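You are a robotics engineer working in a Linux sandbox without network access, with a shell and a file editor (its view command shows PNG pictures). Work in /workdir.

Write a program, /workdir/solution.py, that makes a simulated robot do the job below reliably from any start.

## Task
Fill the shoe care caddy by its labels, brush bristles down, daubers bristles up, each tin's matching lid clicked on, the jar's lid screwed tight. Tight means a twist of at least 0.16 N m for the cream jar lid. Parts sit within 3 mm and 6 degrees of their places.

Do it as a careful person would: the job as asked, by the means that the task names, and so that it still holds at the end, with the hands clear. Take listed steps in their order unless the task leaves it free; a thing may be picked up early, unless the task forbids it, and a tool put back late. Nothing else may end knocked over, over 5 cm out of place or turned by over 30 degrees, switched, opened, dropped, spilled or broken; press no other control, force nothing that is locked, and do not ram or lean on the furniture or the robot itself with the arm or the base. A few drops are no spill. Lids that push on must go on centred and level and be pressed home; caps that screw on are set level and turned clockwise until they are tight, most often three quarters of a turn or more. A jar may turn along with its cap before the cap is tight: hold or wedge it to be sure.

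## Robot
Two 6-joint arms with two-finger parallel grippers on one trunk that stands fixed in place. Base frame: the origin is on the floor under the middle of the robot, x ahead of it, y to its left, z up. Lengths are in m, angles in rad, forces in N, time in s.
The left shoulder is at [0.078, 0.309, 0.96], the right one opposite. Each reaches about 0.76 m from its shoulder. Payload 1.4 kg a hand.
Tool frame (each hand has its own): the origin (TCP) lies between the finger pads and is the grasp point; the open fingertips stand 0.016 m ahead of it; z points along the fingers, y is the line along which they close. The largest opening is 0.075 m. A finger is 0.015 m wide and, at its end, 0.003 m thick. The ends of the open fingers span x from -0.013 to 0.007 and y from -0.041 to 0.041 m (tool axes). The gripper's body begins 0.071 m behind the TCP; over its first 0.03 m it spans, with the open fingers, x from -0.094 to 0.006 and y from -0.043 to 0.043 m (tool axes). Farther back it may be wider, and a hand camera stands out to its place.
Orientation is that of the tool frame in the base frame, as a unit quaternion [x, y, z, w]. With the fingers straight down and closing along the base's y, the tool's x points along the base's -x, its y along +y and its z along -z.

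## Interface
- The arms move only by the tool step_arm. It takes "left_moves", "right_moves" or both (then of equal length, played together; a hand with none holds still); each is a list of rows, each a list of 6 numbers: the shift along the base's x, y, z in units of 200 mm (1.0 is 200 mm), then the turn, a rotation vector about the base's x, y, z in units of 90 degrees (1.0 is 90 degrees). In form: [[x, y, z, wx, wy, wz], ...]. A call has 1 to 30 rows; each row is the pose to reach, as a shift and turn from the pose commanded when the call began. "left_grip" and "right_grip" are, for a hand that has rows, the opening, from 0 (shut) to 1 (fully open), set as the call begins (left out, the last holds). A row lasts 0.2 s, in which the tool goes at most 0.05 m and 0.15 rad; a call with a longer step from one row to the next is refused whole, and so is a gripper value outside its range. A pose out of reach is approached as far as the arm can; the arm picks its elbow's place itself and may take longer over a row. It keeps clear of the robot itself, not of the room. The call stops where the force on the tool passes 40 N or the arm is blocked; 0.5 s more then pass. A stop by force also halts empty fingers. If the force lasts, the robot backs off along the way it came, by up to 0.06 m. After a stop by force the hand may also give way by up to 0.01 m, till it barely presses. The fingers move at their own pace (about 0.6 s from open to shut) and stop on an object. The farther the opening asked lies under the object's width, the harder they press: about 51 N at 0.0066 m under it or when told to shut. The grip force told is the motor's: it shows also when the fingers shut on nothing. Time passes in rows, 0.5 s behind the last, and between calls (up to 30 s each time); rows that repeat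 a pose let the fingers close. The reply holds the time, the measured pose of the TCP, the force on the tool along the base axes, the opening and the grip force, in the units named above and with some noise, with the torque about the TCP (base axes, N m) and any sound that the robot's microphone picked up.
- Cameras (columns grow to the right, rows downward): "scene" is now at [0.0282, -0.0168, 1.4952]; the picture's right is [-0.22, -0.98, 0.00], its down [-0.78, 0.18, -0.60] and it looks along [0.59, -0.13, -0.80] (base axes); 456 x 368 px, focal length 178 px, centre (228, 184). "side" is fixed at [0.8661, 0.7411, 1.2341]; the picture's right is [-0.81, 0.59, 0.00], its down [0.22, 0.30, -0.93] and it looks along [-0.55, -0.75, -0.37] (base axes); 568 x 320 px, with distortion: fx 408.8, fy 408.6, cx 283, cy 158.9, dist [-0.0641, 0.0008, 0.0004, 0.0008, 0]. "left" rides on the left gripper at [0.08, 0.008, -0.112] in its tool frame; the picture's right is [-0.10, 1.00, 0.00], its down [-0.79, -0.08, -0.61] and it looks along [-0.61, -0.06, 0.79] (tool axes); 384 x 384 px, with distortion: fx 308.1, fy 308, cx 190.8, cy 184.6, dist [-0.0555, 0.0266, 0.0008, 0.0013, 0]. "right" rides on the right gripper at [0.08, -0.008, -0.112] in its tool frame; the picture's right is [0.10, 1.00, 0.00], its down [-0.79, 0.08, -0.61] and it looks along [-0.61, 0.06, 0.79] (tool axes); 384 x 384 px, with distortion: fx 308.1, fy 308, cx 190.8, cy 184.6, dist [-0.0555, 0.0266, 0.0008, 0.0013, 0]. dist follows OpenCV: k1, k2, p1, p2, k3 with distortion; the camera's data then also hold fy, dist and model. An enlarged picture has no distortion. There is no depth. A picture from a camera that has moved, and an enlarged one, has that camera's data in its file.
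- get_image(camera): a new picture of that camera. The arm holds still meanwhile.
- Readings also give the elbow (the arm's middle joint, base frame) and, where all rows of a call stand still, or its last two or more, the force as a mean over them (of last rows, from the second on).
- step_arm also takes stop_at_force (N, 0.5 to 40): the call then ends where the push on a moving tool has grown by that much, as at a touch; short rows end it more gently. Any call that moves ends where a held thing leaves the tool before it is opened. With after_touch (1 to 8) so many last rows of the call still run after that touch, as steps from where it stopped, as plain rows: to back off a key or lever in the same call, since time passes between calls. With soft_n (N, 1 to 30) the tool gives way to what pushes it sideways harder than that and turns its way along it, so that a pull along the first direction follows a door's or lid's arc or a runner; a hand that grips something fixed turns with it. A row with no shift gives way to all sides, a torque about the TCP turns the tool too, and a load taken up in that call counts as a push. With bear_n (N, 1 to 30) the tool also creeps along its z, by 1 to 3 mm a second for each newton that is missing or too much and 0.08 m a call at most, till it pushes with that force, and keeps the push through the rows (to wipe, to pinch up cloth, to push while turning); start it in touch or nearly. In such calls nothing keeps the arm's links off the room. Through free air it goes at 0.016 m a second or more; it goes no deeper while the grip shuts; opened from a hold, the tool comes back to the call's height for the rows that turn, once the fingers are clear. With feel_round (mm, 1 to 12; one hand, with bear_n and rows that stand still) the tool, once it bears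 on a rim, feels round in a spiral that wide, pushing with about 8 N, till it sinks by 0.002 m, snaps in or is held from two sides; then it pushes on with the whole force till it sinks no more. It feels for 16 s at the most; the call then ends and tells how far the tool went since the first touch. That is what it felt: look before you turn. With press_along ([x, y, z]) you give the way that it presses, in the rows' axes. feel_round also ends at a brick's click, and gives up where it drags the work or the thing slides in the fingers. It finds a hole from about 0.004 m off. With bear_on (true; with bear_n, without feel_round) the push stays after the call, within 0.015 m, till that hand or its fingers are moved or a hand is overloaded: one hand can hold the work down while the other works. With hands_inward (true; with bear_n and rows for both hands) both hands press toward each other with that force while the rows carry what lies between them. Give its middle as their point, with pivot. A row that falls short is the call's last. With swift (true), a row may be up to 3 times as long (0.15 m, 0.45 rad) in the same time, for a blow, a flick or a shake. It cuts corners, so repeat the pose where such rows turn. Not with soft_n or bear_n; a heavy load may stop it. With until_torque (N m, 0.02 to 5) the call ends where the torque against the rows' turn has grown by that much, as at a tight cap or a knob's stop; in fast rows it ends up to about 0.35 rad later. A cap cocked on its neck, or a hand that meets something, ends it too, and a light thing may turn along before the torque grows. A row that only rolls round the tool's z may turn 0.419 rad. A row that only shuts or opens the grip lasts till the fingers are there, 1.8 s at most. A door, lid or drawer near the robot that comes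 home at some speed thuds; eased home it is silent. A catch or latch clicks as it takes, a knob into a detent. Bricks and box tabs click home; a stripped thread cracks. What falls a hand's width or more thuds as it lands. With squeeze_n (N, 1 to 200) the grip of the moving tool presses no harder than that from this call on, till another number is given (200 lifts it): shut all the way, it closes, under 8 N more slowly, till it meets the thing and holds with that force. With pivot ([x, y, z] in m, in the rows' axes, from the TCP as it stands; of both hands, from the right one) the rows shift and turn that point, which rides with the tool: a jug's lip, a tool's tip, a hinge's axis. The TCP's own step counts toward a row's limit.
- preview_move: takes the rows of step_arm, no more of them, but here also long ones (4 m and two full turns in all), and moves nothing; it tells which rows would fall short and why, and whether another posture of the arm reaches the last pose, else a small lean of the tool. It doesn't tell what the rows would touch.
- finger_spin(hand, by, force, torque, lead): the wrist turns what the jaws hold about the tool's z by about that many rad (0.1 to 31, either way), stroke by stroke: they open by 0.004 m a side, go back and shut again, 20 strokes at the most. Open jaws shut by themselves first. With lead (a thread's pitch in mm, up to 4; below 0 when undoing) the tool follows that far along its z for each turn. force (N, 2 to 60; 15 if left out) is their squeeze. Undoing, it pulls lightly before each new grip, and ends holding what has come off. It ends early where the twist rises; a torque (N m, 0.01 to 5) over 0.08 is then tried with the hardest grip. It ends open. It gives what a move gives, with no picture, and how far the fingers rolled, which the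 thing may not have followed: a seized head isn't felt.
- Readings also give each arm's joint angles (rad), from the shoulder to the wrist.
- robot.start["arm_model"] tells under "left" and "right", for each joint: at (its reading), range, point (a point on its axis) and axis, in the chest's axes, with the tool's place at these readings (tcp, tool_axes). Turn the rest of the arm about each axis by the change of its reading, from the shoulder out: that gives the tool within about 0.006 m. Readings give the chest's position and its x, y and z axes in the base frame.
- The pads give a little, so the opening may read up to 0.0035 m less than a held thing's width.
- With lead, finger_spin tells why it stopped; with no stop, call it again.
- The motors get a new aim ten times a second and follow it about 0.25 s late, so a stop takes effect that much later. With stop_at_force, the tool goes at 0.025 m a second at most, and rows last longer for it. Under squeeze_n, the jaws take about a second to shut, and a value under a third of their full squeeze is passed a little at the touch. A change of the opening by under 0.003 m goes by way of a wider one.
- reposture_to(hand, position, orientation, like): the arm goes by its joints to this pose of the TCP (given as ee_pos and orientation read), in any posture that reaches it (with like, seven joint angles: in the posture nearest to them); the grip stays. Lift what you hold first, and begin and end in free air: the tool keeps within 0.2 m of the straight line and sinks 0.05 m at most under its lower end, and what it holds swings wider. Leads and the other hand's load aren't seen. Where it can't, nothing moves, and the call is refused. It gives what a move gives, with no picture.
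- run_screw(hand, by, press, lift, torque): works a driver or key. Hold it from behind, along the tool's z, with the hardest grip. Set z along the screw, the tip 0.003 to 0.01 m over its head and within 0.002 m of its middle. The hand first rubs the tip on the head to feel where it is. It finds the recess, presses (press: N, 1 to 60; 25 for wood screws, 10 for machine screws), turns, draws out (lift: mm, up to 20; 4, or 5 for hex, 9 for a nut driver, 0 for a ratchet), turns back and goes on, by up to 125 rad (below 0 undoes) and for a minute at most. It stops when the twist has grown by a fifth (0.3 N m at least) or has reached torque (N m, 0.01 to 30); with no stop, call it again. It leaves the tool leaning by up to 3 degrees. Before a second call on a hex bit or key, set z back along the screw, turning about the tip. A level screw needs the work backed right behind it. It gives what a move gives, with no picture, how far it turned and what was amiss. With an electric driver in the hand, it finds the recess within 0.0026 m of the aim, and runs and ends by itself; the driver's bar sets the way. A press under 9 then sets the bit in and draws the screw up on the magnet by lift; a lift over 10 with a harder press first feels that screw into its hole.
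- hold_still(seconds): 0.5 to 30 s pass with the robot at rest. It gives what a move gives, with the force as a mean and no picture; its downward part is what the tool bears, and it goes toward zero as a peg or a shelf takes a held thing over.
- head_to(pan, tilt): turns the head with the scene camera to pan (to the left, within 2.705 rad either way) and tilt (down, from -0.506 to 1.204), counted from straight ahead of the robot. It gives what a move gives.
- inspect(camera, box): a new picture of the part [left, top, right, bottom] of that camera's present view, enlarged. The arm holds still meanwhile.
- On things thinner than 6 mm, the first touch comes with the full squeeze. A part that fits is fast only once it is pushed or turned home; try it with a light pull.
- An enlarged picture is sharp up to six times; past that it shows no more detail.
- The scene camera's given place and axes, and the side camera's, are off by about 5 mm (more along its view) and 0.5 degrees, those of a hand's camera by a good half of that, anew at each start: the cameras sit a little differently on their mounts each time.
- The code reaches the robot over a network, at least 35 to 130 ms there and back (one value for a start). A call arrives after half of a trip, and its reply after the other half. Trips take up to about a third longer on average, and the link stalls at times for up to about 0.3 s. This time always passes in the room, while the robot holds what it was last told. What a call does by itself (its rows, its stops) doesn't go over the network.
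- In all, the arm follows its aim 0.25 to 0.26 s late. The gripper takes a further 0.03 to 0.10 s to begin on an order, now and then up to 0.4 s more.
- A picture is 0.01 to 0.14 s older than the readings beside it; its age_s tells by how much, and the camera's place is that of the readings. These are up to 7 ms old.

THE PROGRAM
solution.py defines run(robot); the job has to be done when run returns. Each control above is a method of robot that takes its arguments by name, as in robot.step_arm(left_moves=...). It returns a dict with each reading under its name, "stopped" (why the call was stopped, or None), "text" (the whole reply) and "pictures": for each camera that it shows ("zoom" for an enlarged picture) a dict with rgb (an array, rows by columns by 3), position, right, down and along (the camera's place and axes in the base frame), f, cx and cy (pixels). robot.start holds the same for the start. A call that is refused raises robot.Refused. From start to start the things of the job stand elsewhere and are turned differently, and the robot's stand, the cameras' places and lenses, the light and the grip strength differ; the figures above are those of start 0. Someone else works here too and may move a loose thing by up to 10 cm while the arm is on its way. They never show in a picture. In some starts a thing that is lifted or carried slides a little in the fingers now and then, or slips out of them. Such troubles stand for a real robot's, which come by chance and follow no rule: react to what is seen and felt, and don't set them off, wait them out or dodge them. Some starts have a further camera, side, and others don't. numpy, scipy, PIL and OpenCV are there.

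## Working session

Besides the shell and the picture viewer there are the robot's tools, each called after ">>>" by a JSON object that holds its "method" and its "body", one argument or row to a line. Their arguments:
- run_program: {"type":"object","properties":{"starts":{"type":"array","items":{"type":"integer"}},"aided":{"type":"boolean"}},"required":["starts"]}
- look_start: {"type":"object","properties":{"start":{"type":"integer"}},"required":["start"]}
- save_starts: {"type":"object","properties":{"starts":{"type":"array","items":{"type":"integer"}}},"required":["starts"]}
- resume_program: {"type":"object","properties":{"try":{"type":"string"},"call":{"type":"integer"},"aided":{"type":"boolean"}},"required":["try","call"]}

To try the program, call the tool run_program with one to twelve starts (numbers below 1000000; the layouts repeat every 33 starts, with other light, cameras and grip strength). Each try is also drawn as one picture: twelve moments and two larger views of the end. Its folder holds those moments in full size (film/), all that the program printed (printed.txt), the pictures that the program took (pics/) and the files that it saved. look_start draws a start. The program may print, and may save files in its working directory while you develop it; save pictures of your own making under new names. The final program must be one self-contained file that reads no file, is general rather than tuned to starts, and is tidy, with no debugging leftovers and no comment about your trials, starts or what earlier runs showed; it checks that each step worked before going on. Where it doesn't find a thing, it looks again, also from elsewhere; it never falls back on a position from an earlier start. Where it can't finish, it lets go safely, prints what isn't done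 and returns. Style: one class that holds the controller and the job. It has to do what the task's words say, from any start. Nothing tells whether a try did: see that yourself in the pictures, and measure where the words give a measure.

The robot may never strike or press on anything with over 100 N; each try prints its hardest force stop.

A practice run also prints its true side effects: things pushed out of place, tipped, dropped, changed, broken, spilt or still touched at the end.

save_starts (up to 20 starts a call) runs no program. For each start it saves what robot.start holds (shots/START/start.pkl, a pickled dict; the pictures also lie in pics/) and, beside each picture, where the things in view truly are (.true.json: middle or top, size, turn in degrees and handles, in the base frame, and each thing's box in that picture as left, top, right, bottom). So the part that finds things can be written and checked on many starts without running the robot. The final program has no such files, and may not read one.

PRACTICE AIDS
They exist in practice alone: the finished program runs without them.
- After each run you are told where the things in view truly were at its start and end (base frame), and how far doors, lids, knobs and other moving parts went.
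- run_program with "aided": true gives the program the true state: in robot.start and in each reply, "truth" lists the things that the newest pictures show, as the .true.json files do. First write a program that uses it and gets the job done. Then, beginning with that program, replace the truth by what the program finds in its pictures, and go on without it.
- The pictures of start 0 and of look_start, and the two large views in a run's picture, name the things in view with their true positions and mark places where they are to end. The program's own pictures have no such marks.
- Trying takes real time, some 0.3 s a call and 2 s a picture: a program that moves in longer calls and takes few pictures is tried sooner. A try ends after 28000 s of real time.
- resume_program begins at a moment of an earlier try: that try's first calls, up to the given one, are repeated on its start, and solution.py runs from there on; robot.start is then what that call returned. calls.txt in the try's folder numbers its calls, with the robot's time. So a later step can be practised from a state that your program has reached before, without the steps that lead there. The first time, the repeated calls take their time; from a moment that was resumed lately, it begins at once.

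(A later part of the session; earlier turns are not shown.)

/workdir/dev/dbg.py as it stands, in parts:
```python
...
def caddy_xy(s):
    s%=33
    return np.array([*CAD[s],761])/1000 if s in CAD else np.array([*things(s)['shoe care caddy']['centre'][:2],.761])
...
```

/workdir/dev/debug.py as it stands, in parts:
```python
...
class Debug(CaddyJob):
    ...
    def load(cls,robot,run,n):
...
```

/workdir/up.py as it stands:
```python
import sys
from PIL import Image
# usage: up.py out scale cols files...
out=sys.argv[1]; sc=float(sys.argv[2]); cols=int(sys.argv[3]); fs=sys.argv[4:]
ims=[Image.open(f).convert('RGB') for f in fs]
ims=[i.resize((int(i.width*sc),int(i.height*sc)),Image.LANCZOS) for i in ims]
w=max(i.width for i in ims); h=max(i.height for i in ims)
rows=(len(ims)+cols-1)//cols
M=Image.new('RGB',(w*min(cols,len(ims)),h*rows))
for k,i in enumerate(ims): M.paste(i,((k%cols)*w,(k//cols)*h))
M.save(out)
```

```bash
cd /workdir && cat src/f_plan.py
```

```text
    # ------------------------------------------------------------ planning

    def clearance(self, arm, q, opening, without=(), load=None):
        """The least room round the arm at each row of motor angles; load is (shape, pose in the tool)."""
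        _, elbow, wrist, _, tool = self.links_at(arm, q)
        spread = np.broadcast_to(opening, len(q))[:, None, None] / 2 * Y
        fingers = FINGER_BALLS[:, :3] + spread
        groups = [(tool, fingers, FINGER_BALLS), (tool, fingers * (1, -1, 1), FINGER_BALLS),
                  (tool, BODY_BALLS[:, :3], BODY_BALLS), (wrist, WRIST_BALLS[:, :3], WRIST_BALLS),
                  (elbow, FOREARM_BALLS[:, :3], FOREARM_BALLS)]
        if load:
            skin = apply(load[1], load[0].hull[::len(load[0].hull) // 60 + 1])
            groups.append((tool, skin, np.zeros((len(skin), 4))))
        centres = np.concatenate([apply(T, points) for T, points, _ in groups], 1)
        radii = np.concatenate([balls[:, 3] for _, _, balls in groups])
        low, high = (centres - radii[:, None]).min(1) - 0.02, (centres + radii[:, None]).max(1) + 0.02
        room = np.minimum((box_distance(apply(inv(self.base), centres), TRUNK) - radii).min(1), 0.02)
        for box in np.vstack([GROUND, KEEP_OUT]):
            near = (room > -GRAZE) & (low < box[1::2]).all(1) & (high > box[::2]).all(1)
            room[near] = np.minimum(room[near], (box_distance(centres[near], [box]) - radii).min(1))
        for shape, T in self.solids(*without):
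            hull = apply(T, shape.hull)
            near = (room > -GRAZE) & (low < hull.max(0)).all(1) & (high > hull.min(0)).all(1)
            margin = radii + 0.005 * (middle(shape, T)[2] - hull[:, 2].min() > 3 * shape.half.min())
            room[near] = np.minimum(room[near], (shape_distance(shape, T, centres[near]) - margin).min(1))
        return room

    @staticmethod
    def backed(tool, shape, T):
        """Tool poses drawn back from a grasp, within the fingers' plane, till the tips clear the solid."""
        closing = tool[..., :3, 1]
        way = unit(Z - closing[..., 2:] * closing - tool[..., :3, 2])
        top = (apply(T, shape.hull[::3]) * way[..., None, :]).sum(-1).max(-1)
        nip = (apply(tool, NIP[None])[..., 0, :] * way).sum(-1)
        return pose(way * np.clip(top - nip + 0.016, 0.035, 0.06)[..., None]) @ tool

    def grasp_costs(self, arm, part, grasps, poses, gape, lift, wanted=True):
        """What each grasp costs at each of the part's poses; infinite where it collides or is out of reach."""
        tools = poses[..., None, :, :] @ grasps.tools
        index = np.nonzero((tools[..., 2, 2] < 0.1) & (abs(tools[..., 2, 1]) < 0.45) & wanted)
        tool = tools[index]
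        opening = np.minimum(grasps.widths[index[-1]] + np.broadcast_to(gape, len(poses))[index[0]], FULL_OPENING)
        q = self.motors_for(arm, tool)
        room, spare = np.full(len(q), 0.02), joint_room(q)
        shut = grasps.widths[index[-1]] - 0.005
        for stage, width in ((tool, opening), (tool, shut), (raised(tool, lift), opening),
                             (self.backed(tool, part.shape, poses[index[:-1]]), opening)):
            alive = np.nonzero((room > -GRAZE) & (spare > -0.015))[0]
            there = q[alive] if stage is tool else self.motors_for(arm, stage[alive])
            spare[alive] = np.minimum(spare[alive], joint_room(there))
            there, alive = there[spare[alive] > -0.015], alive[spare[alive] > -0.015]
            room[alive] = np.minimum(room[alive], self.clearance(arm, there, width[alive], (part, part.on)))
        cost = (0.5 * (1 + tool[:, 2, 2]) + 3 * abs(tool[:, 2, 1]) + 0.04 * q[:, 5] ** 2
                + 0.3 * (q[:, 4] - np.pi / 2) ** 2 + 6 * np.maximum(q[:, 0] - 0.9, 0)
                + 0.8 * np.exp(-np.maximum(room, -GRAZE) / 0.0015) + 0.8 * np.exp(-np.maximum(spare, 0) / 0.07)
                + 200 * np.maximum(-spare, 0) + 0.8 * np.exp((np.cos(q[:, 2] - 0.24) - 0.976) / 0.08))
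        costs = np.full(tools.shape[:-2], np.inf)
        costs[index] = np.where((room > -GRAZE) & (spare > -0.015), cost, np.inf)
        return costs

    def home_costs(self, arm, part, grasps):
        """Grasp costs at the part's seats; a cap's hold for a whole stroke, with the wrist over the fingertips."""
        lever = abs(grasps.tools[:, 2, 0] + 0.24) * (part.kind == 'cap')
        costs = self.grasp_costs(arm, part, grasps, self.seats(part), 0.006, part.depth + 0.016, lever < 0.5)
        if part.kind == 'cap':
            costs = np.max([np.roll(costs, k, 0) for k in range(round(STROKE / (15 * DEG)) + 1)], 0)
        return costs + 12 * lever ** 2

    @staticmethod
    def seat_of(part):
        """Where the part belongs: in its slot, or on the part that it closes."""
        return part.seat if part.on is None else part.on.seat @ pose((part.on.shape.height - part.depth) * Z)

    def seats(self, part):
        """The poses in which the part may go to its place; the brush may lean, which lengthens the arm's reach."""
        leans, _ = leanings((4, 7, 10) if part.kind == 'brush' else (), X, 5 * MM)
        return (self.seat_of(part) @ symmetries(part.shape)[:, None] @ leans).reshape(-1, 4, 4)

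    def seated(self, part, leeway=1.0):
        """Whether the part lies at its place."""
        if part.pose is None:
            return False
        miss = gap(self.seat_of(part) @ symmetries(part.shape), part.pose)
        yaw = 0 if part.shape.round else abs(miss[:, 5]).min()
        worst = max(norm(miss[0, :2]) / 0.0025, abs(miss[0, 2]) / 0.0028, max(slope(part.pose), yaw) / (5 * DEG))
        return bool(worst < leeway)

    def rest_stations(self, part, lying):
        """Free places where the part can be put down for a new grasp."""
        shape = part.shape
        if part.kind == 'dauber':
            poses = np.array([pose((x * MM, y * MM, 0)) for x, y in STANDS])
        else:
            spots = [(-127, y) for y in range(-240, 241, 60)] + [(-60, 270), (-60, -230), (-100, 320), (-100, -310),
                                                                 (20, -220), (20, 290)]
            turns = np.concatenate([turns[::2] for turns in resting_turns(shape)[:1 + lying]])
            poses = (pose(np.pad(spots, ((0, 0), (0, 1))) * MM)[:, None] @ turns).reshape(-1, 4, 4)
            poses = raised(poses, -apply(poses, shape.hull)[..., 2].min(1))
        hull = apply(poses, shape.hull)
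        free = np.ones(len(poses), bool) if part.kind == 'dauber' else box_distance(hull, FIXTURES).min(1) > 3 * MM
        for other, T in self.solids(part):
            free &= shape_distance(other, T, hull).min(1) > 0.012
        return poses[free]

    @staticmethod
    def drops(part, stations):
        """Poses in which the part may be let go at each station, level or a little tipped; and their costs."""
        tips, angles = leanings(() if part.kind == 'dauber' else (10, 18) if part.on else (12,), Y, 0)
        poses = np.concatenate([stations @ tip for tip in tips], 1)
        return raised(poses, -apply(poses, part.shape.hull)[..., 2].min(-1)), np.repeat(3 * angles, stations.shape[1])

    def plan(self, part):
        """The first move of the cheapest way to bring the part home, directly or by putting it down on the way."""
        same, seats, grasps = symmetries(part.shape), self.seats(part), part.grasps
        homes = np.array([self.home_costs(arm, part, grasps) for arm in self.arms])
        home = homes.min(1) + part.penalty
        if part.on is not None and self.seated(part, 2) and (part.kind == 'cap' or part.failures % 2):
            a, g = np.unravel_index(np.argmin(home + grasps.costs), home.shape)
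            seat = seats[homes[a, :, g].argmin()]
            return self.move(part, home[a, g], a, g, seat, np.eye(4), 0.012, seat, True)

        axis, height = X, 0.7 * part.shape.height
        if part.kind == 'block':
            axis, height = np.eye(3)[abs(part.pose[2, :3]).argmax()], part.shape.height / 2
        leans, angles = leanings(ASKEW.get(part.kind, ()), axis, height)
        starts, angles = (part.pose @ same[:, None] @ leans).reshape(-1, 4, 4), np.tile(angles, len(same))
        gapes = 0.016 + 0.025 * angles
        takes = np.array([self.grasp_costs(arm, part, grasps, starts, gapes, part.lift) for arm in self.arms])
        takes += 4 * angles[:, None]
        take = takes.min(1) + grasps.costs + part.penalty

        def first_move(onward, goal, is_home):
            a, s, g = np.unravel_index(np.argmin(take[:, None] + onward), onward.shape)
            k = takes[a, :, g].argmin()
            return self.move(part, take[a, g] + onward[a, s, g], a, g, part.pose @ same[k // len(leans)],
                             leans[k % len(leans)], gapes[k], goal(a, s, g), is_home)

        best = first_move(homes, lambda a, s, g: seats[s], True)
        if best and best.cost < 2.2 or not (np.isfinite(take).any() and np.isfinite(home).any()):
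            return best
        for lying in (False, True):
            stations = self.rest_stations(part, lying and part.kind in ('block', 'jar'))[:, None] @ same
            if not len(stations):
                continue
            drops, tipping = self.drops(part, stations)
            drop, again = (np.array([self.grasp_costs(arm, part, grasps, poses, 0.014, part.lift, np.isfinite(c) | lying)
                                     for arm, c in zip(self.arms, costs)])
                           for poses, costs in ((drops, take), (stations, home)))
            drop += tipping[:, None]
            onward = home
            for _ in range(3):
                via = drop.min(2) + (again.min(2) + grasps.costs + onward[:, None]).min((0, 2))[:, None] + 1.0
                onward = np.minimum(home, via.min(1))
            relay = first_move(via, lambda a, s, g: drops[s, drop[a, s, :, g].argmin()], False)
            if best or relay:
                return min(filter(None, (best, relay)), key=lambda move: move.cost)

    def move(self, part, cost, a, g, start, lean, gape, goal, home):
        """One carrying of a part: by which arm and grasp, from where and how far askew, to where."""
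        if np.isfinite(cost):
            width = part.grasps.widths[g]
            return Record(part=part, cost=cost, arm=self.arms[a], index=a, grasp=part.grasps.tools[g], width=width,
                          opening=min(width + gape, FULL_OPENING), start=start, lean=lean, goal=goal, home=home)

    def lifted(self, arm, q, height):
        """Motor angles with the tool at least this high, drawn in or out as far as the arm's reach asks."""
        tool = self.tool_at(arm, q)
        rise = height - tool[2, 3]
        if rise < 0.004:
            return q
        outward = unit((tool[:3, 3] - (self.base @ arm.stand)[:3, 3]) * (1, 1, 0))
        shifts = rise * (Z + np.array([0, -0.25, 0.25, -0.5, 0.5, -1, 1])[:, None] * outward)
        options = self.motors_for(arm, pose(shifts) @ tool)
        options = options[joint_room(options) > 0]
        return options[0] if len(options) else np.clip(q - [0, rise / 0.4, 0, 0, 0, 0], JOINT_LOW, JOINT_HIGH)

    def route(self, arm, goal, opening, without=()):
        """A clear path of motor angles to the goal, as low as may be; None if there is none."""
        load = (arm.held.shape, arm.hold) if arm.held else None
        without = (*without, arm.held)
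        ways = [[arm.q, goal]]
        for height in (0.06, 0.085, 0.11, 0.14, 0.17, 0.21):
            ways.append([arm.q, self.lifted(arm, arm.q, height), self.lifted(arm, goal, height), goal])
        for way in ways[3:] * 10:
            via = np.clip((way[1] + way[2]) / 2 + self.random.normal(size=6) * 0.25, JOINT_LOW, JOINT_HIGH)
            ways.append([*way[:2], via, *way[2:]])
        best = (-0.003, None)
        for way in ways:
            legs = [np.linspace(a, b, int(max(abs(b - a) / [0.05, 0.05, 0.06, 0.08, 0.08, 0.11])) + 2)[1:]
                    for a, b in zip(way, way[1:]) if a is not b]
            path = np.vstack([arm.q, *legs])
            fine = np.insert(path, np.arange(1, len(path)), (path[1:] + path[:-1]) / 2, axis=0)
            room = self.clearance(arm, fine, opening, without, load)
            gone = np.r_[0, np.cumsum(norm(np.diff(self.tool_at(arm, fine)[:, :3, 3], axis=0)))]
            needed = np.minimum(0.014, np.minimum(room[0] + 0.2 * gone, room[-1] + 0.2 * (gone[-1] - gone)) - MM)
            spare = (room - needed).min()
            if spare > best[0]:
                best = (spare, legs)
            if spare >= 0:
                break
        return best[1]

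    def travel(self, arm, goal, opening=None, without=()):
        """Moves the arm to motor angles by a clear route, after parking the other one."""
        for other in self.arms:
            if other is not arm and norm(other.q - self.parked(other)) > 0.15:
                self.follow(other, self.parked(other))
        return self.follow(arm, goal, opening, without)

    def follow(self, arm, goal, opening=None, without=()):
        if goal is arm.q or not joint_room(goal) > -0.03:
            return goal is arm.q
        legs = self.route(arm, goal, max(opening or 0, arm.opening), without)
        if legs is None:
            return False
        options = {} if opening is None else {f'{arm.name}_grip': min(opening / FULL_OPENING, 1.0)}
        if len(legs) > 1 and not self.glide(arm, np.vstack([[*leg, leg[-1]] for leg in legs[:-1]]), rest=0, **options):
            return False
        return self.glide(arm, np.linspace(arm.q, goal, len(legs[-1]) + 1)[1:], rest=2, **options)
```

```bash
cd /workdir && cat src/g_job.py
```

```text
    # ------------------------------------------------------------ handling

    def face(self, arm, spot, height, pitch=0, roll=0):
        """Brings the hand to some height, with its camera on the spot or as near to that as the arm reaches."""
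        stand = (self.base @ arm.stand)[:3, 3]
        heading = np.arctan2(spot[1] - stand[1], spot[0] - stand[0])
        turn = spin(Z, heading + roll * DEG) @ spin(Y, pitch * DEG) @ FINGERS_DOWN
        sight = turn[:3, :3] @ (Z - 0.4 * X)
        aims = np.linspace(spot, stand * (1, 1, 0), 30)
        options = self.motors_for(arm, pose(aims + sight * height / sight[2]) @ turn)
        options = options[joint_room(options) > 0.1]
        options = options[self.clearance(arm, options, FULL_OPENING) > 0.018]
        return len(options) > 0 and self.travel(arm, options[0], FULL_OPENING)

    def calibrate_arm(self, arm):
        """Shows the caddy to the hand camera from a few sides to learn the arm's errors and the camera's mount."""
        mounted = False
        for height, pitch, roll in ((0.17, 0, 0), (0.13, -10, 45), (0.13, 10, -45), (0.10, -25, 0)):
            if self.face(arm, np.array([-0.03, 0.05 * arm.side, 0]), height, pitch, roll):
                view = self.hand_view(arm)
                mounted = mounted or self.fit_mount(arm, [view]).support > 0.2
                self.calibrate(arm, view)

    def look(self, arm):
        """A picture through the hand camera that also refines the arm's calibration."""
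        if arm.held:
            arm.held.pose = self.tool_at(arm) @ arm.hold
        view = self.hand_view(arm)
        self.calibrate(arm, view)
        return view

    def withdraw(self, arm, part):
        self.glide(arm, self.straight(arm, self.backed(self.tool_at(arm), part.shape, part.pose), 0.008))

    def found_as_planned(self, move):
        """Looks at the part from close by; tells whether it lies as the move expects."""
        part = move.part
        fit = self.located(self.look(move.arm), part, move.start, 4, self.solids(part))
        if fit.merit < 1.0 - 0.2 * part.doubts:
            part.pose = None
            part.doubts += 1
            return False
        part.pose = fit.pose
        change = gap(move.start, fit.pose)
        return norm(change[:3]) < 0.015 and norm(change[3:]) < 14 * DEG

    def pick(self, move):
        """Grasps the part from just above it; tells whether the hand holds it."""
        arm, part = move.arm, move.part
        nip = part.pose @ move.lean @ move.grasp @ pose(NIP)
        to_plan = gap(part.pose, move.start) * (0, 0, 0, 1, 1, 1)
        tools = moved(nip, np.linspace(0, 1, 4)[:, None] * to_plan * min(1, 5 * DEG / (norm(to_plan) + 1e-9))) @ pose(-NIP)
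        tool = tools[np.argmax(np.minimum(joint_room(self.motors_for(arm, tools)), 0.05))]
        if not self.reaches(arm, tool):
            return False
        self.settle(arm, self.backed(tool, part.shape, part.pose) @ pose(NIP), (3, 8, 4, 4))
        self.glide(arm, self.straight(arm, raised(tool, 2 * MM)))
        if self.settle(arm, tool @ pose(NIP), (1.2, 1.2, 1.5, 1.5)) < 3:
            self.grip(arm, 0, rows=6)
            if move.width - 0.013 < arm.opening < move.width + 0.004:
                hold = inv(self.tool_at(arm)) @ part.pose
                across = Y - hold[1, 2] * hold[:3, 2] if part.shape.round else hold[:3, :3] @ move.grasp[:3, 1]
                hold = pose(NIP, np.cross(across, Y)) @ pose(-NIP) @ hold
                arm.held, arm.hold = part, pose(-middle(part.shape, hold)[1] * Y) @ hold
                arm.taken = arm.hold
                return True
            self.grip(arm, move.opening)
        self.withdraw(arm, part)
        return False

    def holding(self, arm):
        """Tells whether the fingers still hold their part, and notes it as lost if they do not."""
        if arm.held:
            self.call('hold_still', seconds=0.6)
            if arm.opening < 2 * arm.held.shape.half.min() - 0.014:
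                arm.held.pose, arm.held = None, None
        return arm.held is not None

    def look_at_hold(self, arm):
        """Measures how the part lies in the fingers: as it was taken, unless the picture shows that it slid."""
        part = arm.held
        view = self.look(arm)
        tool = view.hand.tool
        pitch = 0.25 if part.shape.height < 0.02 else 1.2
        fit, slid = (self.fit_shape([view], part.shape, tool @ arm.taken, sigma, tool @ pose(NIP), self.solids(part))
                     for sigma in ((1.5, 1, 1.5, 0.4, pitch, 1), (6, 1, 6, 0.6, 7, 1.5)))
        if slid.support > fit.support + 0.08:
            fit, arm.taken = slid, inv(tool) @ slid.pose
        arm.hold, part.pose = inv(tool) @ fit.pose, fit.pose
        return fit

    def as_held(self, arm, goal):
        """The goal for the held part, turned about its axis as the part is now."""
        return turned_like(arm.held.shape, goal, self.tool_at(arm) @ arm.hold)

    def height_over(self, arm, goal):
        return (self.tool_at(arm) @ arm.hold)[2, 3] - goal[2, 3]

    def rise(self, arm, height):
        self.glide(arm, self.straight(arm, raised(self.tool_at(arm), height)), rest=1)

    def lower(self, arm, goal):
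        """Lowers the held part in steps till it rests on something; tells how far above the goal that is."""
        height = self.height_over(arm, goal)
        while True:
            aim = height - 9 * MM if height > 12 * MM else -6 * MM
            self.glide(arm, self.straight(arm, raised(self.as_held(arm, goal), aim) @ inv(arm.hold), 0.005), free=False)
            before, height = height, self.height_over(arm, goal)
            if aim < 0 or height > before - 3 * MM:
                return height

    def enter(self, arm, mouth):
        """Lines the held part up by sight over the mouth of a hole and swings it in by the shoulder alone."""
        swing = self.base[:3, :3] @ jacobian(arm.side, arm.q, arm.hold)[:3, 1]
        along = swing / swing[2]
        tolerance = (0.45, 2.8, 1.5, 20 if arm.held.shape.round else 0.025 / arm.held.shape.half[0])
        for _ in range(4):
            hover = pose(4.5 * MM * along) @ self.as_held(arm, mouth)
            self.settle(arm, hover, tolerance, arm.hold, along)
            if not self.holding(arm):
                return False
            self.look_at_hold(arm)
            if self.settle(arm, hover, tolerance, arm.hold, along, tries=0) < 1.6:
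                break
        if self.settle(arm, hover, tolerance, arm.hold, along) > 5:
            return False
        stroke = np.eye(6)[1] * (self.height_over(arm, mouth) + 6 * MM) / -swing[2]
        self.glide(arm, arm.q + np.linspace(0, 1, 4)[1:, None] * stroke, free=False)
        return self.height_over(arm, mouth) < -1.5 * MM

    def put(self, arm, goals, costs, first, depth):
        """Sets the held part down at one of the goals, so deep in a hole; costs(grasps) rates them for a grasp."""
        goal, offsets = first, [0, 1.8, -1.8, 0, 3.4, -3.4]
        for _ in range(6):
            rated = costs(Record(tools=inv(arm.hold)[None], widths=np.array([arm.opening])))[:, 0]
            if not np.isfinite(rated).any():
                break
            if goal is None or rated[goal] > rated.min() + 1.5:
                goal = rated.argmin()
            above = self.motors_for(arm, raised(goals[goal], depth + 0.016) @ inv(arm.hold))
            arrived = self.travel(arm, above)
            if not self.holding(arm):
                break
            before = arm.hold
            self.look_at_hold(arm)
            if not arrived or norm(gap(before, arm.hold) / np.repeat([5 * MM, 5 * DEG], 3)) > 1:
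                continue
            if not depth:
                self.settle(arm, raised(goals[goal], 0.006), (2, 3, 1.5, 3), arm.hold)
            sight = unit((arm.held.pose[:3, 3] - (self.tool_at(arm) @ arm.mount)[:3, 3]) * (1, 1, 0))
            if not depth or self.enter(arm, pose(offsets.pop(0) * MM * sight + depth * Z) @ goals[goal]):
                short = self.lower(arm, goals[goal])
                if self.holding(arm) and (short < max(0.4 * depth, depth - 0.013) or not depth):
                    return goals[goal]
            if 'snap' in self.sounds and self.holding(arm):
                return goals[goal]
            if not self.holding(arm):
                break
            self.rise(arm, depth + 0.012 - self.height_over(arm, goals[goal]))
        return None

    def put_down(self, arm, goals, tipping=0.0):
        """Sets the held part down for a new grasp, at the best of these poses."""
        part = arm.held
        return self.put(arm, goals, lambda grasps: self.grasp_costs(arm, part, grasps, goals, 0.01, part.lift)
                        + np.reshape(tipping, (-1, 1)), None, 0.025 if part.kind == 'dauber' else 0.0)

    def release(self, arm):
        """Takes the load off the arm, opens the fingers as far as there is room and draws them clear of the part."""
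        part = arm.held
        self.run_rows(arm, [arm.q] * 2)
        openings = arm.opening + np.array([0.015, 0.011, 0.007])
        room = self.clearance(arm, np.tile(arm.q, (3, 1)), openings, (part, part.on))
        part.pose, arm.held = self.tool_at(arm) @ arm.hold, None
        self.grip(arm, openings[np.argmax(room > 0)] if room.max() > 0 else openings[-1])
        self.withdraw(arm, part)

    def press(self, arm, seat, force, turns=(0,)):
        """Bears down on the held lid, centred and level, while it turns clockwise through these angles."""
        return self.bear(arm, raised(seat, self.height_over(arm, seat)) @ spin(Z, -np.array(turns)), force)

    def click_on(self, arm, seat):
        """Presses the held lid home; tells whether it has clicked."""
        for force in (10, 16, 22, 28):
            self.press(arm, self.as_held(arm, seat), force)
            if 'snap' in self.sounds and force > 10:
                return True
        return False

    def regrip(self, arm, seat):
        """Lets go of the cap, turns the hand back to where a stroke begins, and grasps the cap again."""
        self.run_rows(arm, [arm.q] * 2)
        width, start = arm.opening, raised(seat, self.height_over(arm, seat))
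        self.grip(arm, width + 0.022)
        self.glide(arm, self.motors_for(arm, start @ spin(Z, np.linspace(-STROKE, 0, 21)[1:]) @ inv(arm.hold)))
        self.settle(arm, start, (0.6, 0.8, 0.8, 4), arm.hold)
        self.grip(arm, 0, rows=6)
        return abs(arm.opening - width) < 0.003

    def screw_on(self, arm, seat):
        """Turns the held cap in strokes, pressing the jar fast in its pocket; tells whether the twist shows it tight."""
        force, twists = 8.0, []
        for stroke in range(7):
            if stroke and not self.regrip(arm, seat):
                return False
            for force in (14, 24) if stroke else ():
                self.press(arm, seat, force)
            for turns in np.linspace(0, STROKE, 31)[1:].reshape(-1, 3):
                if stroke:
                    force = np.clip(force + 0.6 * (JAR_PRESS - arm.force[2]), 20, 1.5 * JAR_PRESS)
                self.press(arm, seat, force, turns)
                twists.append(arm.moment[2])
                if stroke and len(twists) > 2 and np.median(twists[-3:]) - arm.drag > TIGHT_TWIST:
                    return True
            if not stroke:
                arm.drag = min(arm.drag, np.median(twists))
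        return False

    # ------------------------------------------------------------ the job

    def park(self):
        """Takes both hands aside; high over the table while it is not known where every part lies."""
        for arm in self.arms:
            if norm(arm.q - self.parked(arm)) > 0.15:
                if any(part.pose is None for part in self.parts):
                    self.follow(arm, self.lifted(arm, arm.q, 0.12))
                self.follow(arm, self.parked(arm))

    def next_move(self):
        """The next move: for the first part that is free to go and easy to move, else for the easiest."""
        moves = []
        for part in sorted(self.parts, key=lambda part: part.failures // 2):
            if part.done or part.pose is None or part.moves >= 10 or not (part.on is None or part.on.done):
                continue
            body = apply(self.seat_of(part), part.shape.skin.points)
            if all(shape_distance(shape, T, body).min() > -2 * MM for shape, T in self.solids(part, part.on)):
                move = self.plan(part)
                if move and (move.cost < 4 or part.kind == 'block'):
                    return move
                moves += [move] if move else []
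        return min(moves, key=lambda move: move.cost, default=None)

    def carry(self, move):
        """Takes the held part to the move's goal, and closes the tin or jar with it; tells whether that worked."""
        arm, part, goal = move.arm, move.part, move.goal
        self.sounds = ''
        if move.start is not goal:
            self.rise(arm, part.lift)
            if not move.home:
                return self.put_down(arm, goal[None]) is not None
            seats = self.seats(part)
            goal = self.put(arm, seats, lambda grasps: self.home_costs(arm, part, grasps),
                            norm(gap(seats, goal)).argmin(), part.depth)
            if goal is None:
                return False
        if part.on is None:
            return True
        closed = (self.click_on if part.kind == 'lid' else self.screw_on)(arm, goal)
        self.release(arm)
        return closed

    def set_aside(self, arm, start):
        """Sets the held part down at a free place, or where it came from, or else right below the hand."""
        part = arm.held
        goals, tipping = self.drops(part, self.rest_stations(part, False)[:, None] @ symmetries(part.shape))
        if len(goals) and self.put_down(arm, goals.reshape(-1, 4, 4), np.tile(tipping, len(goals))) is not None:
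            return
        if self.holding(arm) and self.put_down(arm, start[None]) is None and self.holding(arm):
            self.lower_here(arm)

    def lower_here(self, arm):
        here = self.tool_at(arm) @ arm.hold
        self.lower(arm, raised(here, TABLE[5] - apply(here, arm.held.shape.hull)[:, 2].min()))

    def perform(self, move):
        """Makes one move, checks by sight where it has left the part, and shuns the grasp if it has failed."""
        arm, part = move.arm, move.part
        part.moves += 1
        tool = move.start @ move.lean @ move.grasp
        worked = self.travel(arm, self.motors_for(arm, self.backed(tool, part.shape, move.start)), move.opening)
        if worked and not self.found_as_planned(move):
            return
        if worked and self.pick(move):
            start = part.pose
            worked = self.carry(move)
            if not worked and self.holding(arm):
                self.set_aside(arm, start)
            if self.holding(arm):
                self.release(arm)
            part.placed = worked and move.home
            if part.kind == 'lid' and 'snap' in self.sounds:
                part.placed, part.pose = True, self.seat_of(part)
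            elif part.pose is not None:
                fit = self.located(self.look(arm), part, part.pose, 3, self.solids(part))
                part.pose = fit.pose if fit.merit > 0.6 else None
            self.take_stock(part)
            worked = part.done if move.home else worked
        else:
            worked = False
        if not worked:
            part.failures += 1
            part.penalty[move.index] += 0.7 * (norm(gap(part.grasps.tools, move.grasp)[:, 3:]) < 12 * DEG)

    def free_hands(self):
        """Brings the arms to rest after a move has broken off, and sets down what they hold."""
        for arm in self.arms:
            self.reset_aim(arm)
            if self.holding(arm):
                self.lower_here(arm)
                self.release(arm)

    def get_ready(self):
        """Finds the caddy and the parts and calibrates the arms; tells whether the caddy is there."""
        for arm in self.arms:
            self.glide(arm, np.linspace(arm.q, self.parked(arm), 16)[1:])
        if not self.find_caddy():
            return False
        self.survey()
        for arm in self.arms:
            self.calibrate_arm(arm)
        return True

    def stow_all(self):
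        """Makes one move after another, with a survey after each, and searches for parts that are missing."""
        while True:
            move = self.next_move()
            if move:
                self.perform(move)
            elif self.searches < 3 and any(part.pose is None for part in self.parts):
                self.searches += 1
                self.search()
                continue
            else:
                return
            self.survey()

    def work(self):
        """Does the whole job, takes it up anew where a call is refused, and prints what is not done."""
        ready = False
        for attempt in range(5):
            try:
                if attempt:
                    self.free_hands()
                if ready:
                    self.survey()
                ready = ready or self.get_ready()
                if ready:
                    self.stow_all()
                    self.park()
                    break
            except (self.robot.Refused, ValueError, IndexError) as error:
                print(f'A step broke off: {error}')
        left = [part.name for part in self.parts if not part.done]
        print(f'Not done: {", ".join(left)}.' if left else 'The caddy is filled and all lids are on.')


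def run(robot):
    CaddyJob(robot).work()
```

```bash
cd /workdir && cat dev/debug.py wrap.py rs.sh lg.sh build.py ed.py
```

```text
"""Development wrapper: logs to files, keeps pictures with overlays, checkpoints for resume_program."""
from dbg import *
import os, traceback
def f6(g): return '[%s | %s]'%(' '.join('%.1f'%(v/MM) for v in g[:3]),' '.join('%.1f'%(v/DEG) for v in g[3:]))
def where(T): return '(%s t%.1f)'%(' '.join('%.1f'%(v/MM) for v in T[:3,3]),slope(T)/DEG)
class Debug(CaddyJob):
    def __init__(self,robot):
        super().__init__(robot); self.n=0; self.nv=0; self.fresh(robot)
    def fresh(self,robot):
        self.robot=robot; self.t0=time.time(); self.start_no=int(os.getcwd().split('start')[-1].split('_')[0]) if 'start' in os.getcwd() else getattr(self,'start_no',0)
        os.makedirs('views',exist_ok=True)
    def log(self,*a):
        with open('log.txt','a') as f: print('%4d %6.1f'%(self.n,self.reply.get('clock',0) or 0),*a,file=f)
    def save(self,name=None):
        d={k:v for k,v in vars(self).items() if k!='robot'}; d['reply']={k:v for k,v in self.reply.items() if k!='pictures'}
        pickle.dump(d,open('state%d.pkl'%self.n,'wb')); self.log('CHECKPOINT',self.n,name or '')
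    @classmethod
    def load(cls,robot,run,n):
        J=cls.__new__(cls); vars(J).update(pickle.load(open(glob.glob(f'/workdir/runs/{run}/state{n}.pkl')[0],'rb'))); J.fresh(robot)
        new=all_parts(); J.searches=getattr(J,'searches',0)
        for p in J.parts:
            if not hasattr(p,'placed'): p.placed=p.done
        for a in J.arms:
            if not hasattr(a,'sag'): a.sag=SAG.copy()
            if not hasattr(a,'kick'): a.kick=np.tile(KICK_THRESHOLD,(2,1)); a.lead=np.tile(FRICTION_LEAD,(2,1))
        for p,q in zip(J.parts,new):
            for k,v in vars(q).items():
                if k in ('shape','grasps','seat','depth') or not hasattr(p,k): setattr(p,k,v)
        return J
    def call(self,control,**kw):
        last=self.reply
        r=super().call(control,**kw); self.n+=1
        if 'clock' not in r: r['clock']=last.get('clock')
        odd=[k for k in r if not k.startswith(('left_','right_','chest','head')) and k not in ('clock','stopped','text','pictures','truth','taken') and 'joints allow' not in k and 'of its own' not in k]
        if getattr(self,'verbose',0): self.log('TEXT',control,[k+':'+str(r[k])[:150] for k in r if 'joints allow' in k or 'of its own' in k],[a.q/DEG for a in self.arms][self.verbose-1])
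        if r.get('stopped') or odd: self.log('  CALL',control,{k:v for k,v in kw.items() if 'moves' not in k},'STOP',r.get('stopped'),{k:r[k] for k in odd})
        if r.get('truth'): self.truth={**getattr(self,'truth',{}),**{t['name']:t for t in (r['truth']['things'] if isinstance(r['truth'],dict) else r['truth'])}}
        return r
    def true_middle(self,p):
        t=getattr(self,'truth',{}).get(NAMES[p.name])
        return None if t is None else (np.array(t['centre'])-caddy_xy(self.start_no),t['tilt'],t['yaw'])
    def truth_gap(self,p):
        t=self.true_middle(p)
        return '' if t is None or p.pose is None else 'true %s t%s y%s est-true %s'%((t[0]/MM).round(),t[1],t[2],((middle(p.shape,p.pose)-t[0])/MM).round(1))
    def keep(self,view,tag=''):
        self.nv+=1; v=Record(**{**vars(view),'image':view.image.round().astype(np.uint8)})
        pickle.dump(dict(view=v,tag=tag,n=self.n,poses={p.name:p.pose for p in self.parts},truth=getattr(self,'truth',None),held=[a.held and a.held.name for a in self.arms]),open('views/%03d.pkl'%self.nv,'wb'))
        return self.nv
    def calibrate(self,arm,view):
        before=self.tool_at(arm); fit=super().calibrate(arm,view)
        self.log(' cal',arm.name,'v%d'%self.keep(view),'sup %.2f n %d'%(fit.support,fit.count),'jump',f6(gap(before,self.tool_at(arm))),'sd',f6(np.sqrt(np.diag(fit.covariance))))
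        return fit
    def settle(self,arm,goal,*a,**k):
        n=self.n; ok=super().settle(arm,goal,*a,**k)
        hold=a[1] if len(a)>1 else pose(NIP)
        if self.n>n or k.get('tries')==0: self.log(' settle %.1f'%ok,'in',self.n-n,'miss',f6(gap(goal,self.tool_at(arm)@hold)))
        return ok
    def follow(self,arm,goal,*a,**k):
        ok=super().follow(arm,goal,*a,**k)
        self.log(' follow',arm.name,ok,'dq',((arm.q-goal)/DEG).round(1)); return ok
    def located(self,view,part,T,sigma,others=()):
        fit=super().located(view,part,T,sigma,others)
        if view.hand: self.log(' located',part.name,'merit %.2f sup %.2f n %d'%(fit.merit,fit.support,fit.count),f6(gap(T,fit.pose)),where(fit.pose))
        return fit
    def look_at_hold(self,arm,*a,**k):
        h=arm.hold; fit=super().look_at_hold(arm,*a,**k)
        self.log(' hold',arm.held.name,'sup %.2f n %d'%(fit.support,fit.count),'change',f6(gap(h,arm.hold)),where(arm.held.pose),self.truth_gap(arm.held)); return fit
    def grip(self,arm,opening,*a,**k):
        super().grip(arm,opening,*a,**k); self.log(' grip %.1f -> %.1f'%(opening/MM,arm.opening/MM),self.reply[arm.name+'_grip_force'])
    def plan(self,part):
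        t=time.time(); m=super().plan(part); self.log('PLAN',part.name,descr(self,part,m),'%.1fs'%(time.time()-t)); return m
    def lower(self,arm,goal,*a,**k):
        h=super().lower(arm,goal,*a,**k); self.log(' lower stopped %.1f above'%(h/MM),where(self.tool_at(arm)@arm.hold),'F',arm.force,arm.moment); return h
    def photos(self,arm,p,tag):
        c=middle(p.shape,p.pose); stand=(self.base@arm.stand)[:3,3]; head=np.arctan2(c[1]-stand[1],c[0]-stand[0])
        for roll,pitch,d in ((0,-37,.14),(0,0,.12),(80,10,.12),(-80,10,.12),(0,25,.12),(-70,-15,.13)):
            R=spin(Z,head+roll*DEG)@spin(Y,pitch*DEG)@FINGERS_DOWN
            cam=R@arm.mount; sight=unit(cam[:3,2]-.22*cam[:3,1])
            for dd in (d+.06,d+.09,d+.12):
                tool=pose(c-sight*dd-cam[:3,3])@R; q=self.motors_for(arm,tool)
                if joint_room(q)>.03 and self.clearance(arm,q[None],FULL_OPENING)[0]>.012: break
            else: continue
            if not self.travel(arm,q,FULL_OPENING): continue
            self.call('hold_still',seconds=1.0)
            v=self.look(arm); z=self.hand_view(arm,apply(pose(c),np.array([[a,b,e] for a in(-1,1) for b in(-1,1) for e in(-1,1)])*max(p.shape.half.max(),p.shape.height/2)*.9))
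            z.camera=v.camera; self.log('photo',tag,self.keep(z,'photo '+tag))
    def kick(self,arm,step):
        q=arm.q; ok=super().kick(arm,step)
        with open('kicks.txt','a') as f: print(self.n,arm.name[0],' '.join('J%d %.2f/%.2f'%(j+1,step[j]/DEG,(arm.q-q)[j]/DEG) for j in range(6) if step[j] or abs(arm.q-q)[j]>.08*DEG),'sag',arm.sag[1:4]/DEG,file=f)
        return ok
    def enter(self,arm,mouth):
        ok=super().enter(arm,mouth); self.log(' enter',ok,f6(gap(mouth,self.tool_at(arm)@arm.hold)),'F',arm.force); return ok
    def overview(self):
        v=super().overview(); self.lastover=self.keep(v,'overview'); return v
    def find_parts(self,view,wanted):
        t=time.time(); old={p.name:p.pose for p in wanted}; found=[]; sg=self.sightings
        def rec(*a): r=sg(*a); found.extend(r); return r
        self.sightings=rec; super().find_parts(view,wanted); del self.sightings
        for p in wanted:
            m=[f.merit for f in found if f.pose is p.pose]; tm=self.true_middle(p)
            e=None if p.pose is None or tm is None else (middle(p.shape,p.pose)-tm[0])/MM
            bad=p.pose is None or (e is not None and (norm(e)>3.5 or abs(slope(p.pose)/DEG-tm[1])>6))
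            self.log(' FOUND!' if bad else ' found','v%d'%self.nv,p.name,'none (%.2f)'%max([f.merit for f in found if f.part is p]+[0]) if p.pose is None else 'm %.2f %s'%(m[0],where(p.pose)),self.truth_gap(p))
    def perform(self,move):
        p=move.part; self.save('MOVE %s %s'%(p.name,descr(self,p,move))); f=p.failures; n=self.n
        super().perform(move)
        self.log('RESULT',p.name,descr(self,p,move),'DONE' if p.done else 'FAILED' if p.failures>f else 'lost' if p.pose is None else 'moved','calls',self.n-n,'' if p.pose is None else where(p.pose),self.truth_gap(p))
    def pick(self,move):
        ok=super().pick(move); self.log(' pick',ok); return ok
    def holding(self,arm):
        p=arm.held; ok=super().holding(arm)
        if p and not ok: self.log(' DROPPED',p.name,where(self.tool_at(arm)))
        return ok
    def press(self,arm,seat,force,turns=(0,)):
        ok=super().press(arm,seat,force,turns)
        self.log(' press ask %.0f a%.0f'%(force,turns[-1]/DEG),'F',arm.force,'Mz',arm.moment[2],f6(gap(seat@spin(Z,-turns[-1]),self.tool_at(arm)@arm.hold))); return ok
    def screw_on(self,arm,seat):
        def rel():
            self.call('inspect',camera='scene',box=[0,0,456,368]); T=getattr(self,'truth',None)
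            return T and T['shoe cream jar']['yaw']-T['cream jar lid']['yaw']
        a=rel(); ok=super().screw_on(arm,seat); b=rel()
        self.log('SCREW',ok,'drag',arm.drag,'rel',a is not None and (b-a-200)%360+200); return ok
    def free_hands(self):
        self.log('CRASH recover',getattr(self,'trace','')); super().free_hands()
    def stow_all(self):
        try: super().stow_all()
        except Exception: self.trace=traceback.format_exc(); raise
    def go(self):
        try: self.work()
        except Exception: self.log('CRASH',traceback.format_exc()); print('CRASH')
        self.log('END real %.0f s'%(time.time()-self.t0),'cpu %.0f'%time.process_time(),'undone',[p.name for p in self.parts if not p.done])
import sys; sys.path.insert(0,'/workdir/dev')
from debug import *
def run(robot):
    Debug(robot).go()
#!/bin/bash
for n in "$@"; do for d in $(ls -d runs/${n}*); do echo "== $d"; grep -E -e 'RESULT.*(FAILED|lost)' -e 'FOUND!' -e DROPPED -e CRASH -e Error -e SCREW -e 'END real' -e 'STOP [^N]' -e 'heard' -e 'out of reach' $d/log.txt | grep -v "'snap'" | cut -c1-190; done; done
#!/bin/bash
# lg.sh RUN from to
awk -v a=${2:-0} -v b=${3:-99999} '$1>=a && $1<=b' runs/$1*/log.txt | grep -v -e follow -e CHECKP ${4:+-e "$4"} | sed -E 's/ sd \[.*//; s/^ *([0-9]+) +[0-9.]+ +/\1 /' | cut -c1-165
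import glob
s=''.join(open(f).read() for f in sorted(glob.glob('/workdir/src/*.py')))
open('/workdir/dev/job.py','w').write(s)
print(len(s.splitlines()),'lines')
def sub(f,a,b,n=1):
    f=f if '/' in f else '/workdir/src/'+f
    s=open(f).read(); assert s.count(a)>=1,(f,a); open(f,'w').write(s.replace(a,b) if n==0 else s.replace(a,b,n))
def cut(f,a,b,new):
    """replace from the start of a up to (not including) b"""
    f=f if '/' in f else '/workdir/src/'+f
    s=open(f).read(); i=s.index(a); j=s.index(b,i) if b else len(s); open(f,'w').write(s[:i]+new+s[j:])
```

```bash
cd /workdir && cp -r src bak/src_ctx8_start && ls runs/040_start47 | head -30 && ls runs/040_start47/film && ./lg.sh 040_start47 0 2000 ' cal ' | grep -n -B3 -A3 -m2 'STOP' | head -40; cat dev/dbg.py
```

```text
calls.txt
film
film.png
kicks.txt
log.txt
pics
printed.txt
solution.py
state1109.pkl
state1191.pkl
state1197.pkl
state1203.pkl
state1209.pkl
state1215.pkl
state1221.pkl
state1227.pkl
state1233.pkl
state130.pkl
state170.pkl
state201.pkl
state209.pkl
state217.pkl
state223.pkl
state261.pkl
state267.pkl
state273.pkl
state29.pkl
state320.pkl
state357.pkl
state395.pkl
00_0s.png
01_70s.png
02_127s.png
03_213s.png
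04_309s.png
05_444s.png
06_642s.png
07_888s.png
08_1151s.png
09_1416s.png
10_1655s.png
11_1900s.png
26-54 RESULT suede block rH3.4@35 DONE calls 25 (63.9 -21.0 10.2 t0.0) true [ 64. -21.  27.] t0 y-90.0 est-true [-0.1  0.   0.2]
27-59 found v14 cream jar m 1.28 (42.4 440.3 12.0 t90.7) true [ 46. 466.  12.] t90 y-8.0 est-true [ 0.4 -0.  -0.3]
28-59 PLAN brush rr3.9@10L7(-127,60,t0) 1.8s
29:60 CALL step_arm {'right_grip': np.float64(0.7587011461567829)} STOP stopped in row 9 (right hand): the arm was blocked (forearm on something outside); the commanded
30-61 CALL reposture_to {'hand': 'right', 'position': [0.24988794253323537, -0.5338934982164607, 1.0001976106133117], 'orientation': [0.6656110801910394, 0.744333786024
31-61 RESULT brush rr3.9@10L7(-127,60,t0) FAILED calls 2 (78.4 -375.0 0.0 t1.2) true [  78. -375.   18.] t0 y79.0 est-true [ 0.  -0.   0.5]
32:62 CALL step_arm {} STOP None {'the right forearm leant on something, up to 12 N': '', 'hardest press of base, trunk or arm so far': '66 N', 'stops so far': 1}
33-65 found v15 cream jar m 1.28 (42.3 440.3 12.1 t90.8) true [ 46. 466.  12.] t90 y-8.0 est-true [ 0.3 -0.1 -0.3]
34-65 PLAN brush rr4.0@-5L7(-127,-120,t0) 1.7s
35-65 PLAN black tin lH0.2@0 0.2s
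import sys; sys.path.insert(0,'/workdir/dev')
from job import *
import pickle, glob, json, time
from PIL import Image
np.set_printoptions(precision=2,suppress=True,linewidth=170)
def blank():
    J=CaddyJob.__new__(CaddyJob); J.random=np.random.default_rng(0); return J
def campose(p): return frame(p['position'],p['right'],p['down'],p['along'])
def dots(im,uv,sc,col=(0,255,255),r=1.0):
    for u in (uv+.5)*sc-.5:
        if abs(u).max()<5000: cv2.circle(im,(int(u[0]*16),int(u[1]*16)),int(16*r),col,-1,cv2.LINE_AA,4)
def draw(v,P,sc=2,col=(0,255,255)):
    im=cv2.resize(np.clip(v.image,0,255).astype(np.uint8),None,fx=sc,fy=sc,interpolation=cv2.INTER_CUBIC)
    if len(P): dots(im,CaddyJob.project(v,P),sc,col)
    return im
def sheet(ims,cols,out='/workdir/v.png',sc=1):
    h=max(i.shape[0] for i in ims); w=max(i.shape[1] for i in ims); M=np.zeros((h*((len(ims)+cols-1)//cols),w*min(cols,len(ims)),3),np.uint8)
    for k,i in enumerate(ims): M[k//cols*h:k//cols*h+i.shape[0],k%cols*w:k%cols*w+i.shape[1]]=i
    if sc!=1: M=cv2.resize(M,None,fx=sc,fy=sc,interpolation=cv2.INTER_AREA)
    Image.fromarray(M).save(out)
def mount0(g):
    al=np.array([-.609,-.0597*g,.791]); ri=np.array([-.0975*g,.9952,0]); return frame([.0802,.008*g,-.1116],ri,np.cross(al,ri),al)
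def things(s):
    T={}
    for f in glob.glob(f'/workdir/shots/{s%33}/pics/*.true.json'):
        for t in json.load(open(f))['things']: T[t['name']]=t
    return T
NAMES={'black tin':'black wax tin','brown tin':'brown wax tin','red tin':'red wax tin','black lid':'black wax lid','brown lid':'brown wax lid','red lid':'red wax lid','cream jar':'shoe cream jar','jar lid':'cream jar lid','brush':'horsehair brush','suede block':'suede block','black dauber':'black dauber','white dauber':'white dauber'}
CAD={0:(535,-200),10:(385,-50),16:(485,-100),19:(385,-50),28:(385,-50)}
def caddy_xy(s):
    s%=33
    return np.array([*CAD[s],761])/1000 if s in CAD else np.array([*things(s)['shoe care caddy']['centre'][:2],.761])
def job(s=0):
    return CaddyJob(Record(start=pickle.load(open(f'/workdir/shots/{s%33}/start.pkl','rb'))))
def overlay(J,v,sc=1.5,parts=None):
    P=[np.zeros((0,3))]
    for p in parts or J.parts:
        if p.pose is not None:
            E=outline(p.shape,p.pose,v.camera[:3,3]); P.append(E.points[J.visible(v,E.points,[(p.shape,p.pose)])])
    return draw(v,np.vstack(P),sc)
def seed_truth(J,s,T=None,parts=None):
    T=T or things(s)
    for p in parts or J.parts:
        t=T[NAMES[p.name]]; c=np.array(t['centre'])-caddy_xy(s); sh=p.shape
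        if t['tilt']>60:
            R=spin(X,-np.pi/2) if p.kind=='jar' else spin(Z,(t['yaw']+90)*DEG)@spin(Y,np.pi/2)@spin(Z,np.pi/2)
            p.pose=pose(c)@R@pose(-sh.height/2*Z); continue
        P=pose(c,t['yaw']*DEG*Z)@pose(-sh.height/2*Z)
        if t['tilt']>3:
            over=np.maximum(BOARD[0:4:2]-c[:2],c[:2]-BOARD[1:4:2]); k=over.argmax(); way=np.sign(c[k])*(X,Y)[k]
            if over.min()>-.008: way=unit(np.sign(c)*[1,1,0])
            P=pose(c,np.cross(Z,way)*t['tilt']*DEG)@pose(-c)@P
        p.pose=P
def descr(J,p,m):
    if m is None: return 'NONE'
    g=m.grasp; pitch=np.degrees(np.arctan2(-g[2,0],-g[2,2]))
    return f"{m.arm.name[0]}{'H' if m.home else 'r'}{m.cost:.1f}@{pitch:.0f}"+(f"L{norm(gap(np.eye(4),m.lean)[3:])/DEG:.0f}" if norm(gap(np.eye(4),m.lean)[3:])>.01 else '')+(f"l{slope(m.goal)/DEG:.0f}" if m.home and slope(m.goal)>.01 else '')+('' if m.home else f"({m.goal[0,3]*1000:.0f},{m.goal[1,3]*1000:.0f},t{slope(m.goal)/DEG:.0f})")
```

View /workdir/start0/pics/000_side.png

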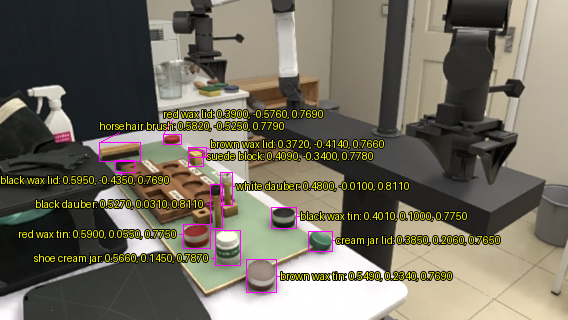

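View /workdir/start0/pics/000_scene.png

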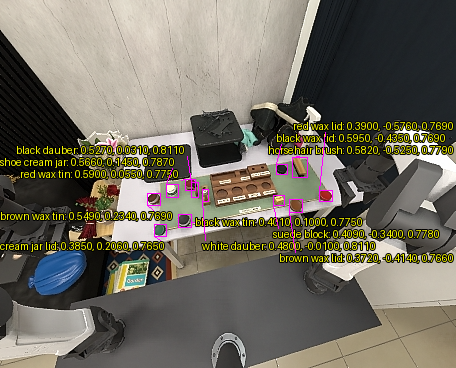

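```bash
cd /workdir && cat > dev/t24.py <<'E'
from dbg import *
for s in range(33):
    st=pickle.load(open(f'/workdir/shots/{s}/start.pkl','rb'))
    c=caddy_xy(s)
    print(s,(c[:2]*1000).round(),'L',((np.array(st['left_ee_pos'])-c)*1000).round(),'R',((np.array(st['right_ee_pos'])-c)*1000).round(),'side' in st['pictures'],st['head pan, tilt'])
E
cd dev && python t24.py; cd ..; python up.py v.png 1.6 2 runs/040_start47/film/00_0s.png runs/040_start47/film/02_127s.png shots/14/pics/000_scene.png shots/10/pics/000_scene.png
```

```text
0 [ 535. -200.] L [-250.  632.  220.] R [-295. -294.  222.] True [-0.222, 0.927]
1 [535. -50.] L [-200.  262.  224.] R [-254. -386.  221.] True [-0.134, 1.025]
2 [ 485. -150.] L [-210.  590.  222.] R [-188.    1.  225.] True [-0.201, 1.155]
3 [ 385. -150.] L [-126.  233.  225.] R [-80.  19. 225.] True [-0.281, 1.147]
4 [435. -50.] L [-206.  538.  225.] R [-149. -378.  225.] True [-0.075, 0.941]
5 [ 385. -100.] L [-132.  574.  263.] R [-113. -349.  222.] True [-0.047, 1.201]
6 [ 485. -100.] L [-198.  271.  225.] R [-175.  -26.  226.] True [-0.168, 1.068]
7 [ 485. -150.] L [-211.  598.  223.] R [-201.  -24.  245.] True [-0.154, 0.958]
8 [ 435. -100.] L [-121.  214.  225.] R [-135.  -44.  225.] True [-0.171, 1.08]
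9 [435. -50.] L [-149.  224.  224.] R [-170.  -14.  225.] True [-0.126, 1.096]
10 [385. -50.] L [-88. 308. 224.] R [ -94. -363.  221.] True [-0.003, 1.201]
11 [ 435. -100.] L [-122.  213.  225.] R [-118.   -4.  226.] True [-0.176, 1.1]
12 [ 485. -100.] L [-241.  584.  220.] R [-175.  -25.  226.] True [0.047, 0.942]
13 [485.   0.] L [-162.  286.  225.] R [-219.  -62.  225.] True [0.049, 1.035]
14 [535.   0.] L [-316.  507.  222.] R [-270.  -68.  225.] True [-0.059, 1.025]
15 [ 385. -150.] L [-106.  589.  220.] R [-104.  -28.  271.] True [-0.37, 1.058]
16 [ 485. -100.] L [-221.  563.  222.] R [-223. -361.  223.] True [-0.243, 0.908]
17 [ 485. -100.] L [-193.  261.  225.] R [-207. -338.  222.] True [-0.082, 1.183]
18 [435. -50.] L [-196.  541.  222.] R [-153. -380.  222.] True [-0.003, 1.056]
19 [385. -50.] L [-61. 276. 249.] R [-102. -376.  221.] True [-0.077, 1.11]
20 [485.   0.] L [-173.  242.  260.] R [-189. -405.  221.] True [-0.04, 1.051]
21 [ 385. -100.] L [-80. 236. 224.] R [-90. -53. 251.] True [-0.161, 1.126]
22 [ 485. -150.] L [-210.  591.  222.] R [-189.   -1.  224.] True [-0.127, 1.086]
23 [485. -50.] L [-192.  206.  225.] R [-202. -380.  221.] True [-0.073, 1.066]
24 [385. -50.] L [-50. 262. 225.] R [-116.    3.  226.] True [-0.056, 1.15]
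25 [ 435. -100.] L [-173.  565.  222.] R [-177.    8.  262.] True [-0.147, 1.101]
26 [ 485. -150.] L [-168.  255.  226.] R [-188.    1.  225.] True [-0.211, 1.007]
27 [385.   0.] L [-113.  285.  254.] R [ -83. -390.  222.] True [0.052, 1.068]
28 [385. -50.] L [-51. 261. 225.] R [ -98. -369.  223.] True [-0.035, 1.059]
29 [ 435. -200.] L [-147.  619.  247.] R [-129.  -48.  224.] True [-0.3, 1.089]
30 [ 385. -100.] L [-127.  191.  263.] R [-132.   -5.  251.] True [-0.173, 1.148]
31 [435. -50.] L [-106.  272.  224.] R [-167.   15.  226.] True [-0.028, 1.1]
32 [ 485. -150.] L [-218.  213.  226.] R [-192.  -11.  261.] True [-0.241, 1.054]
```

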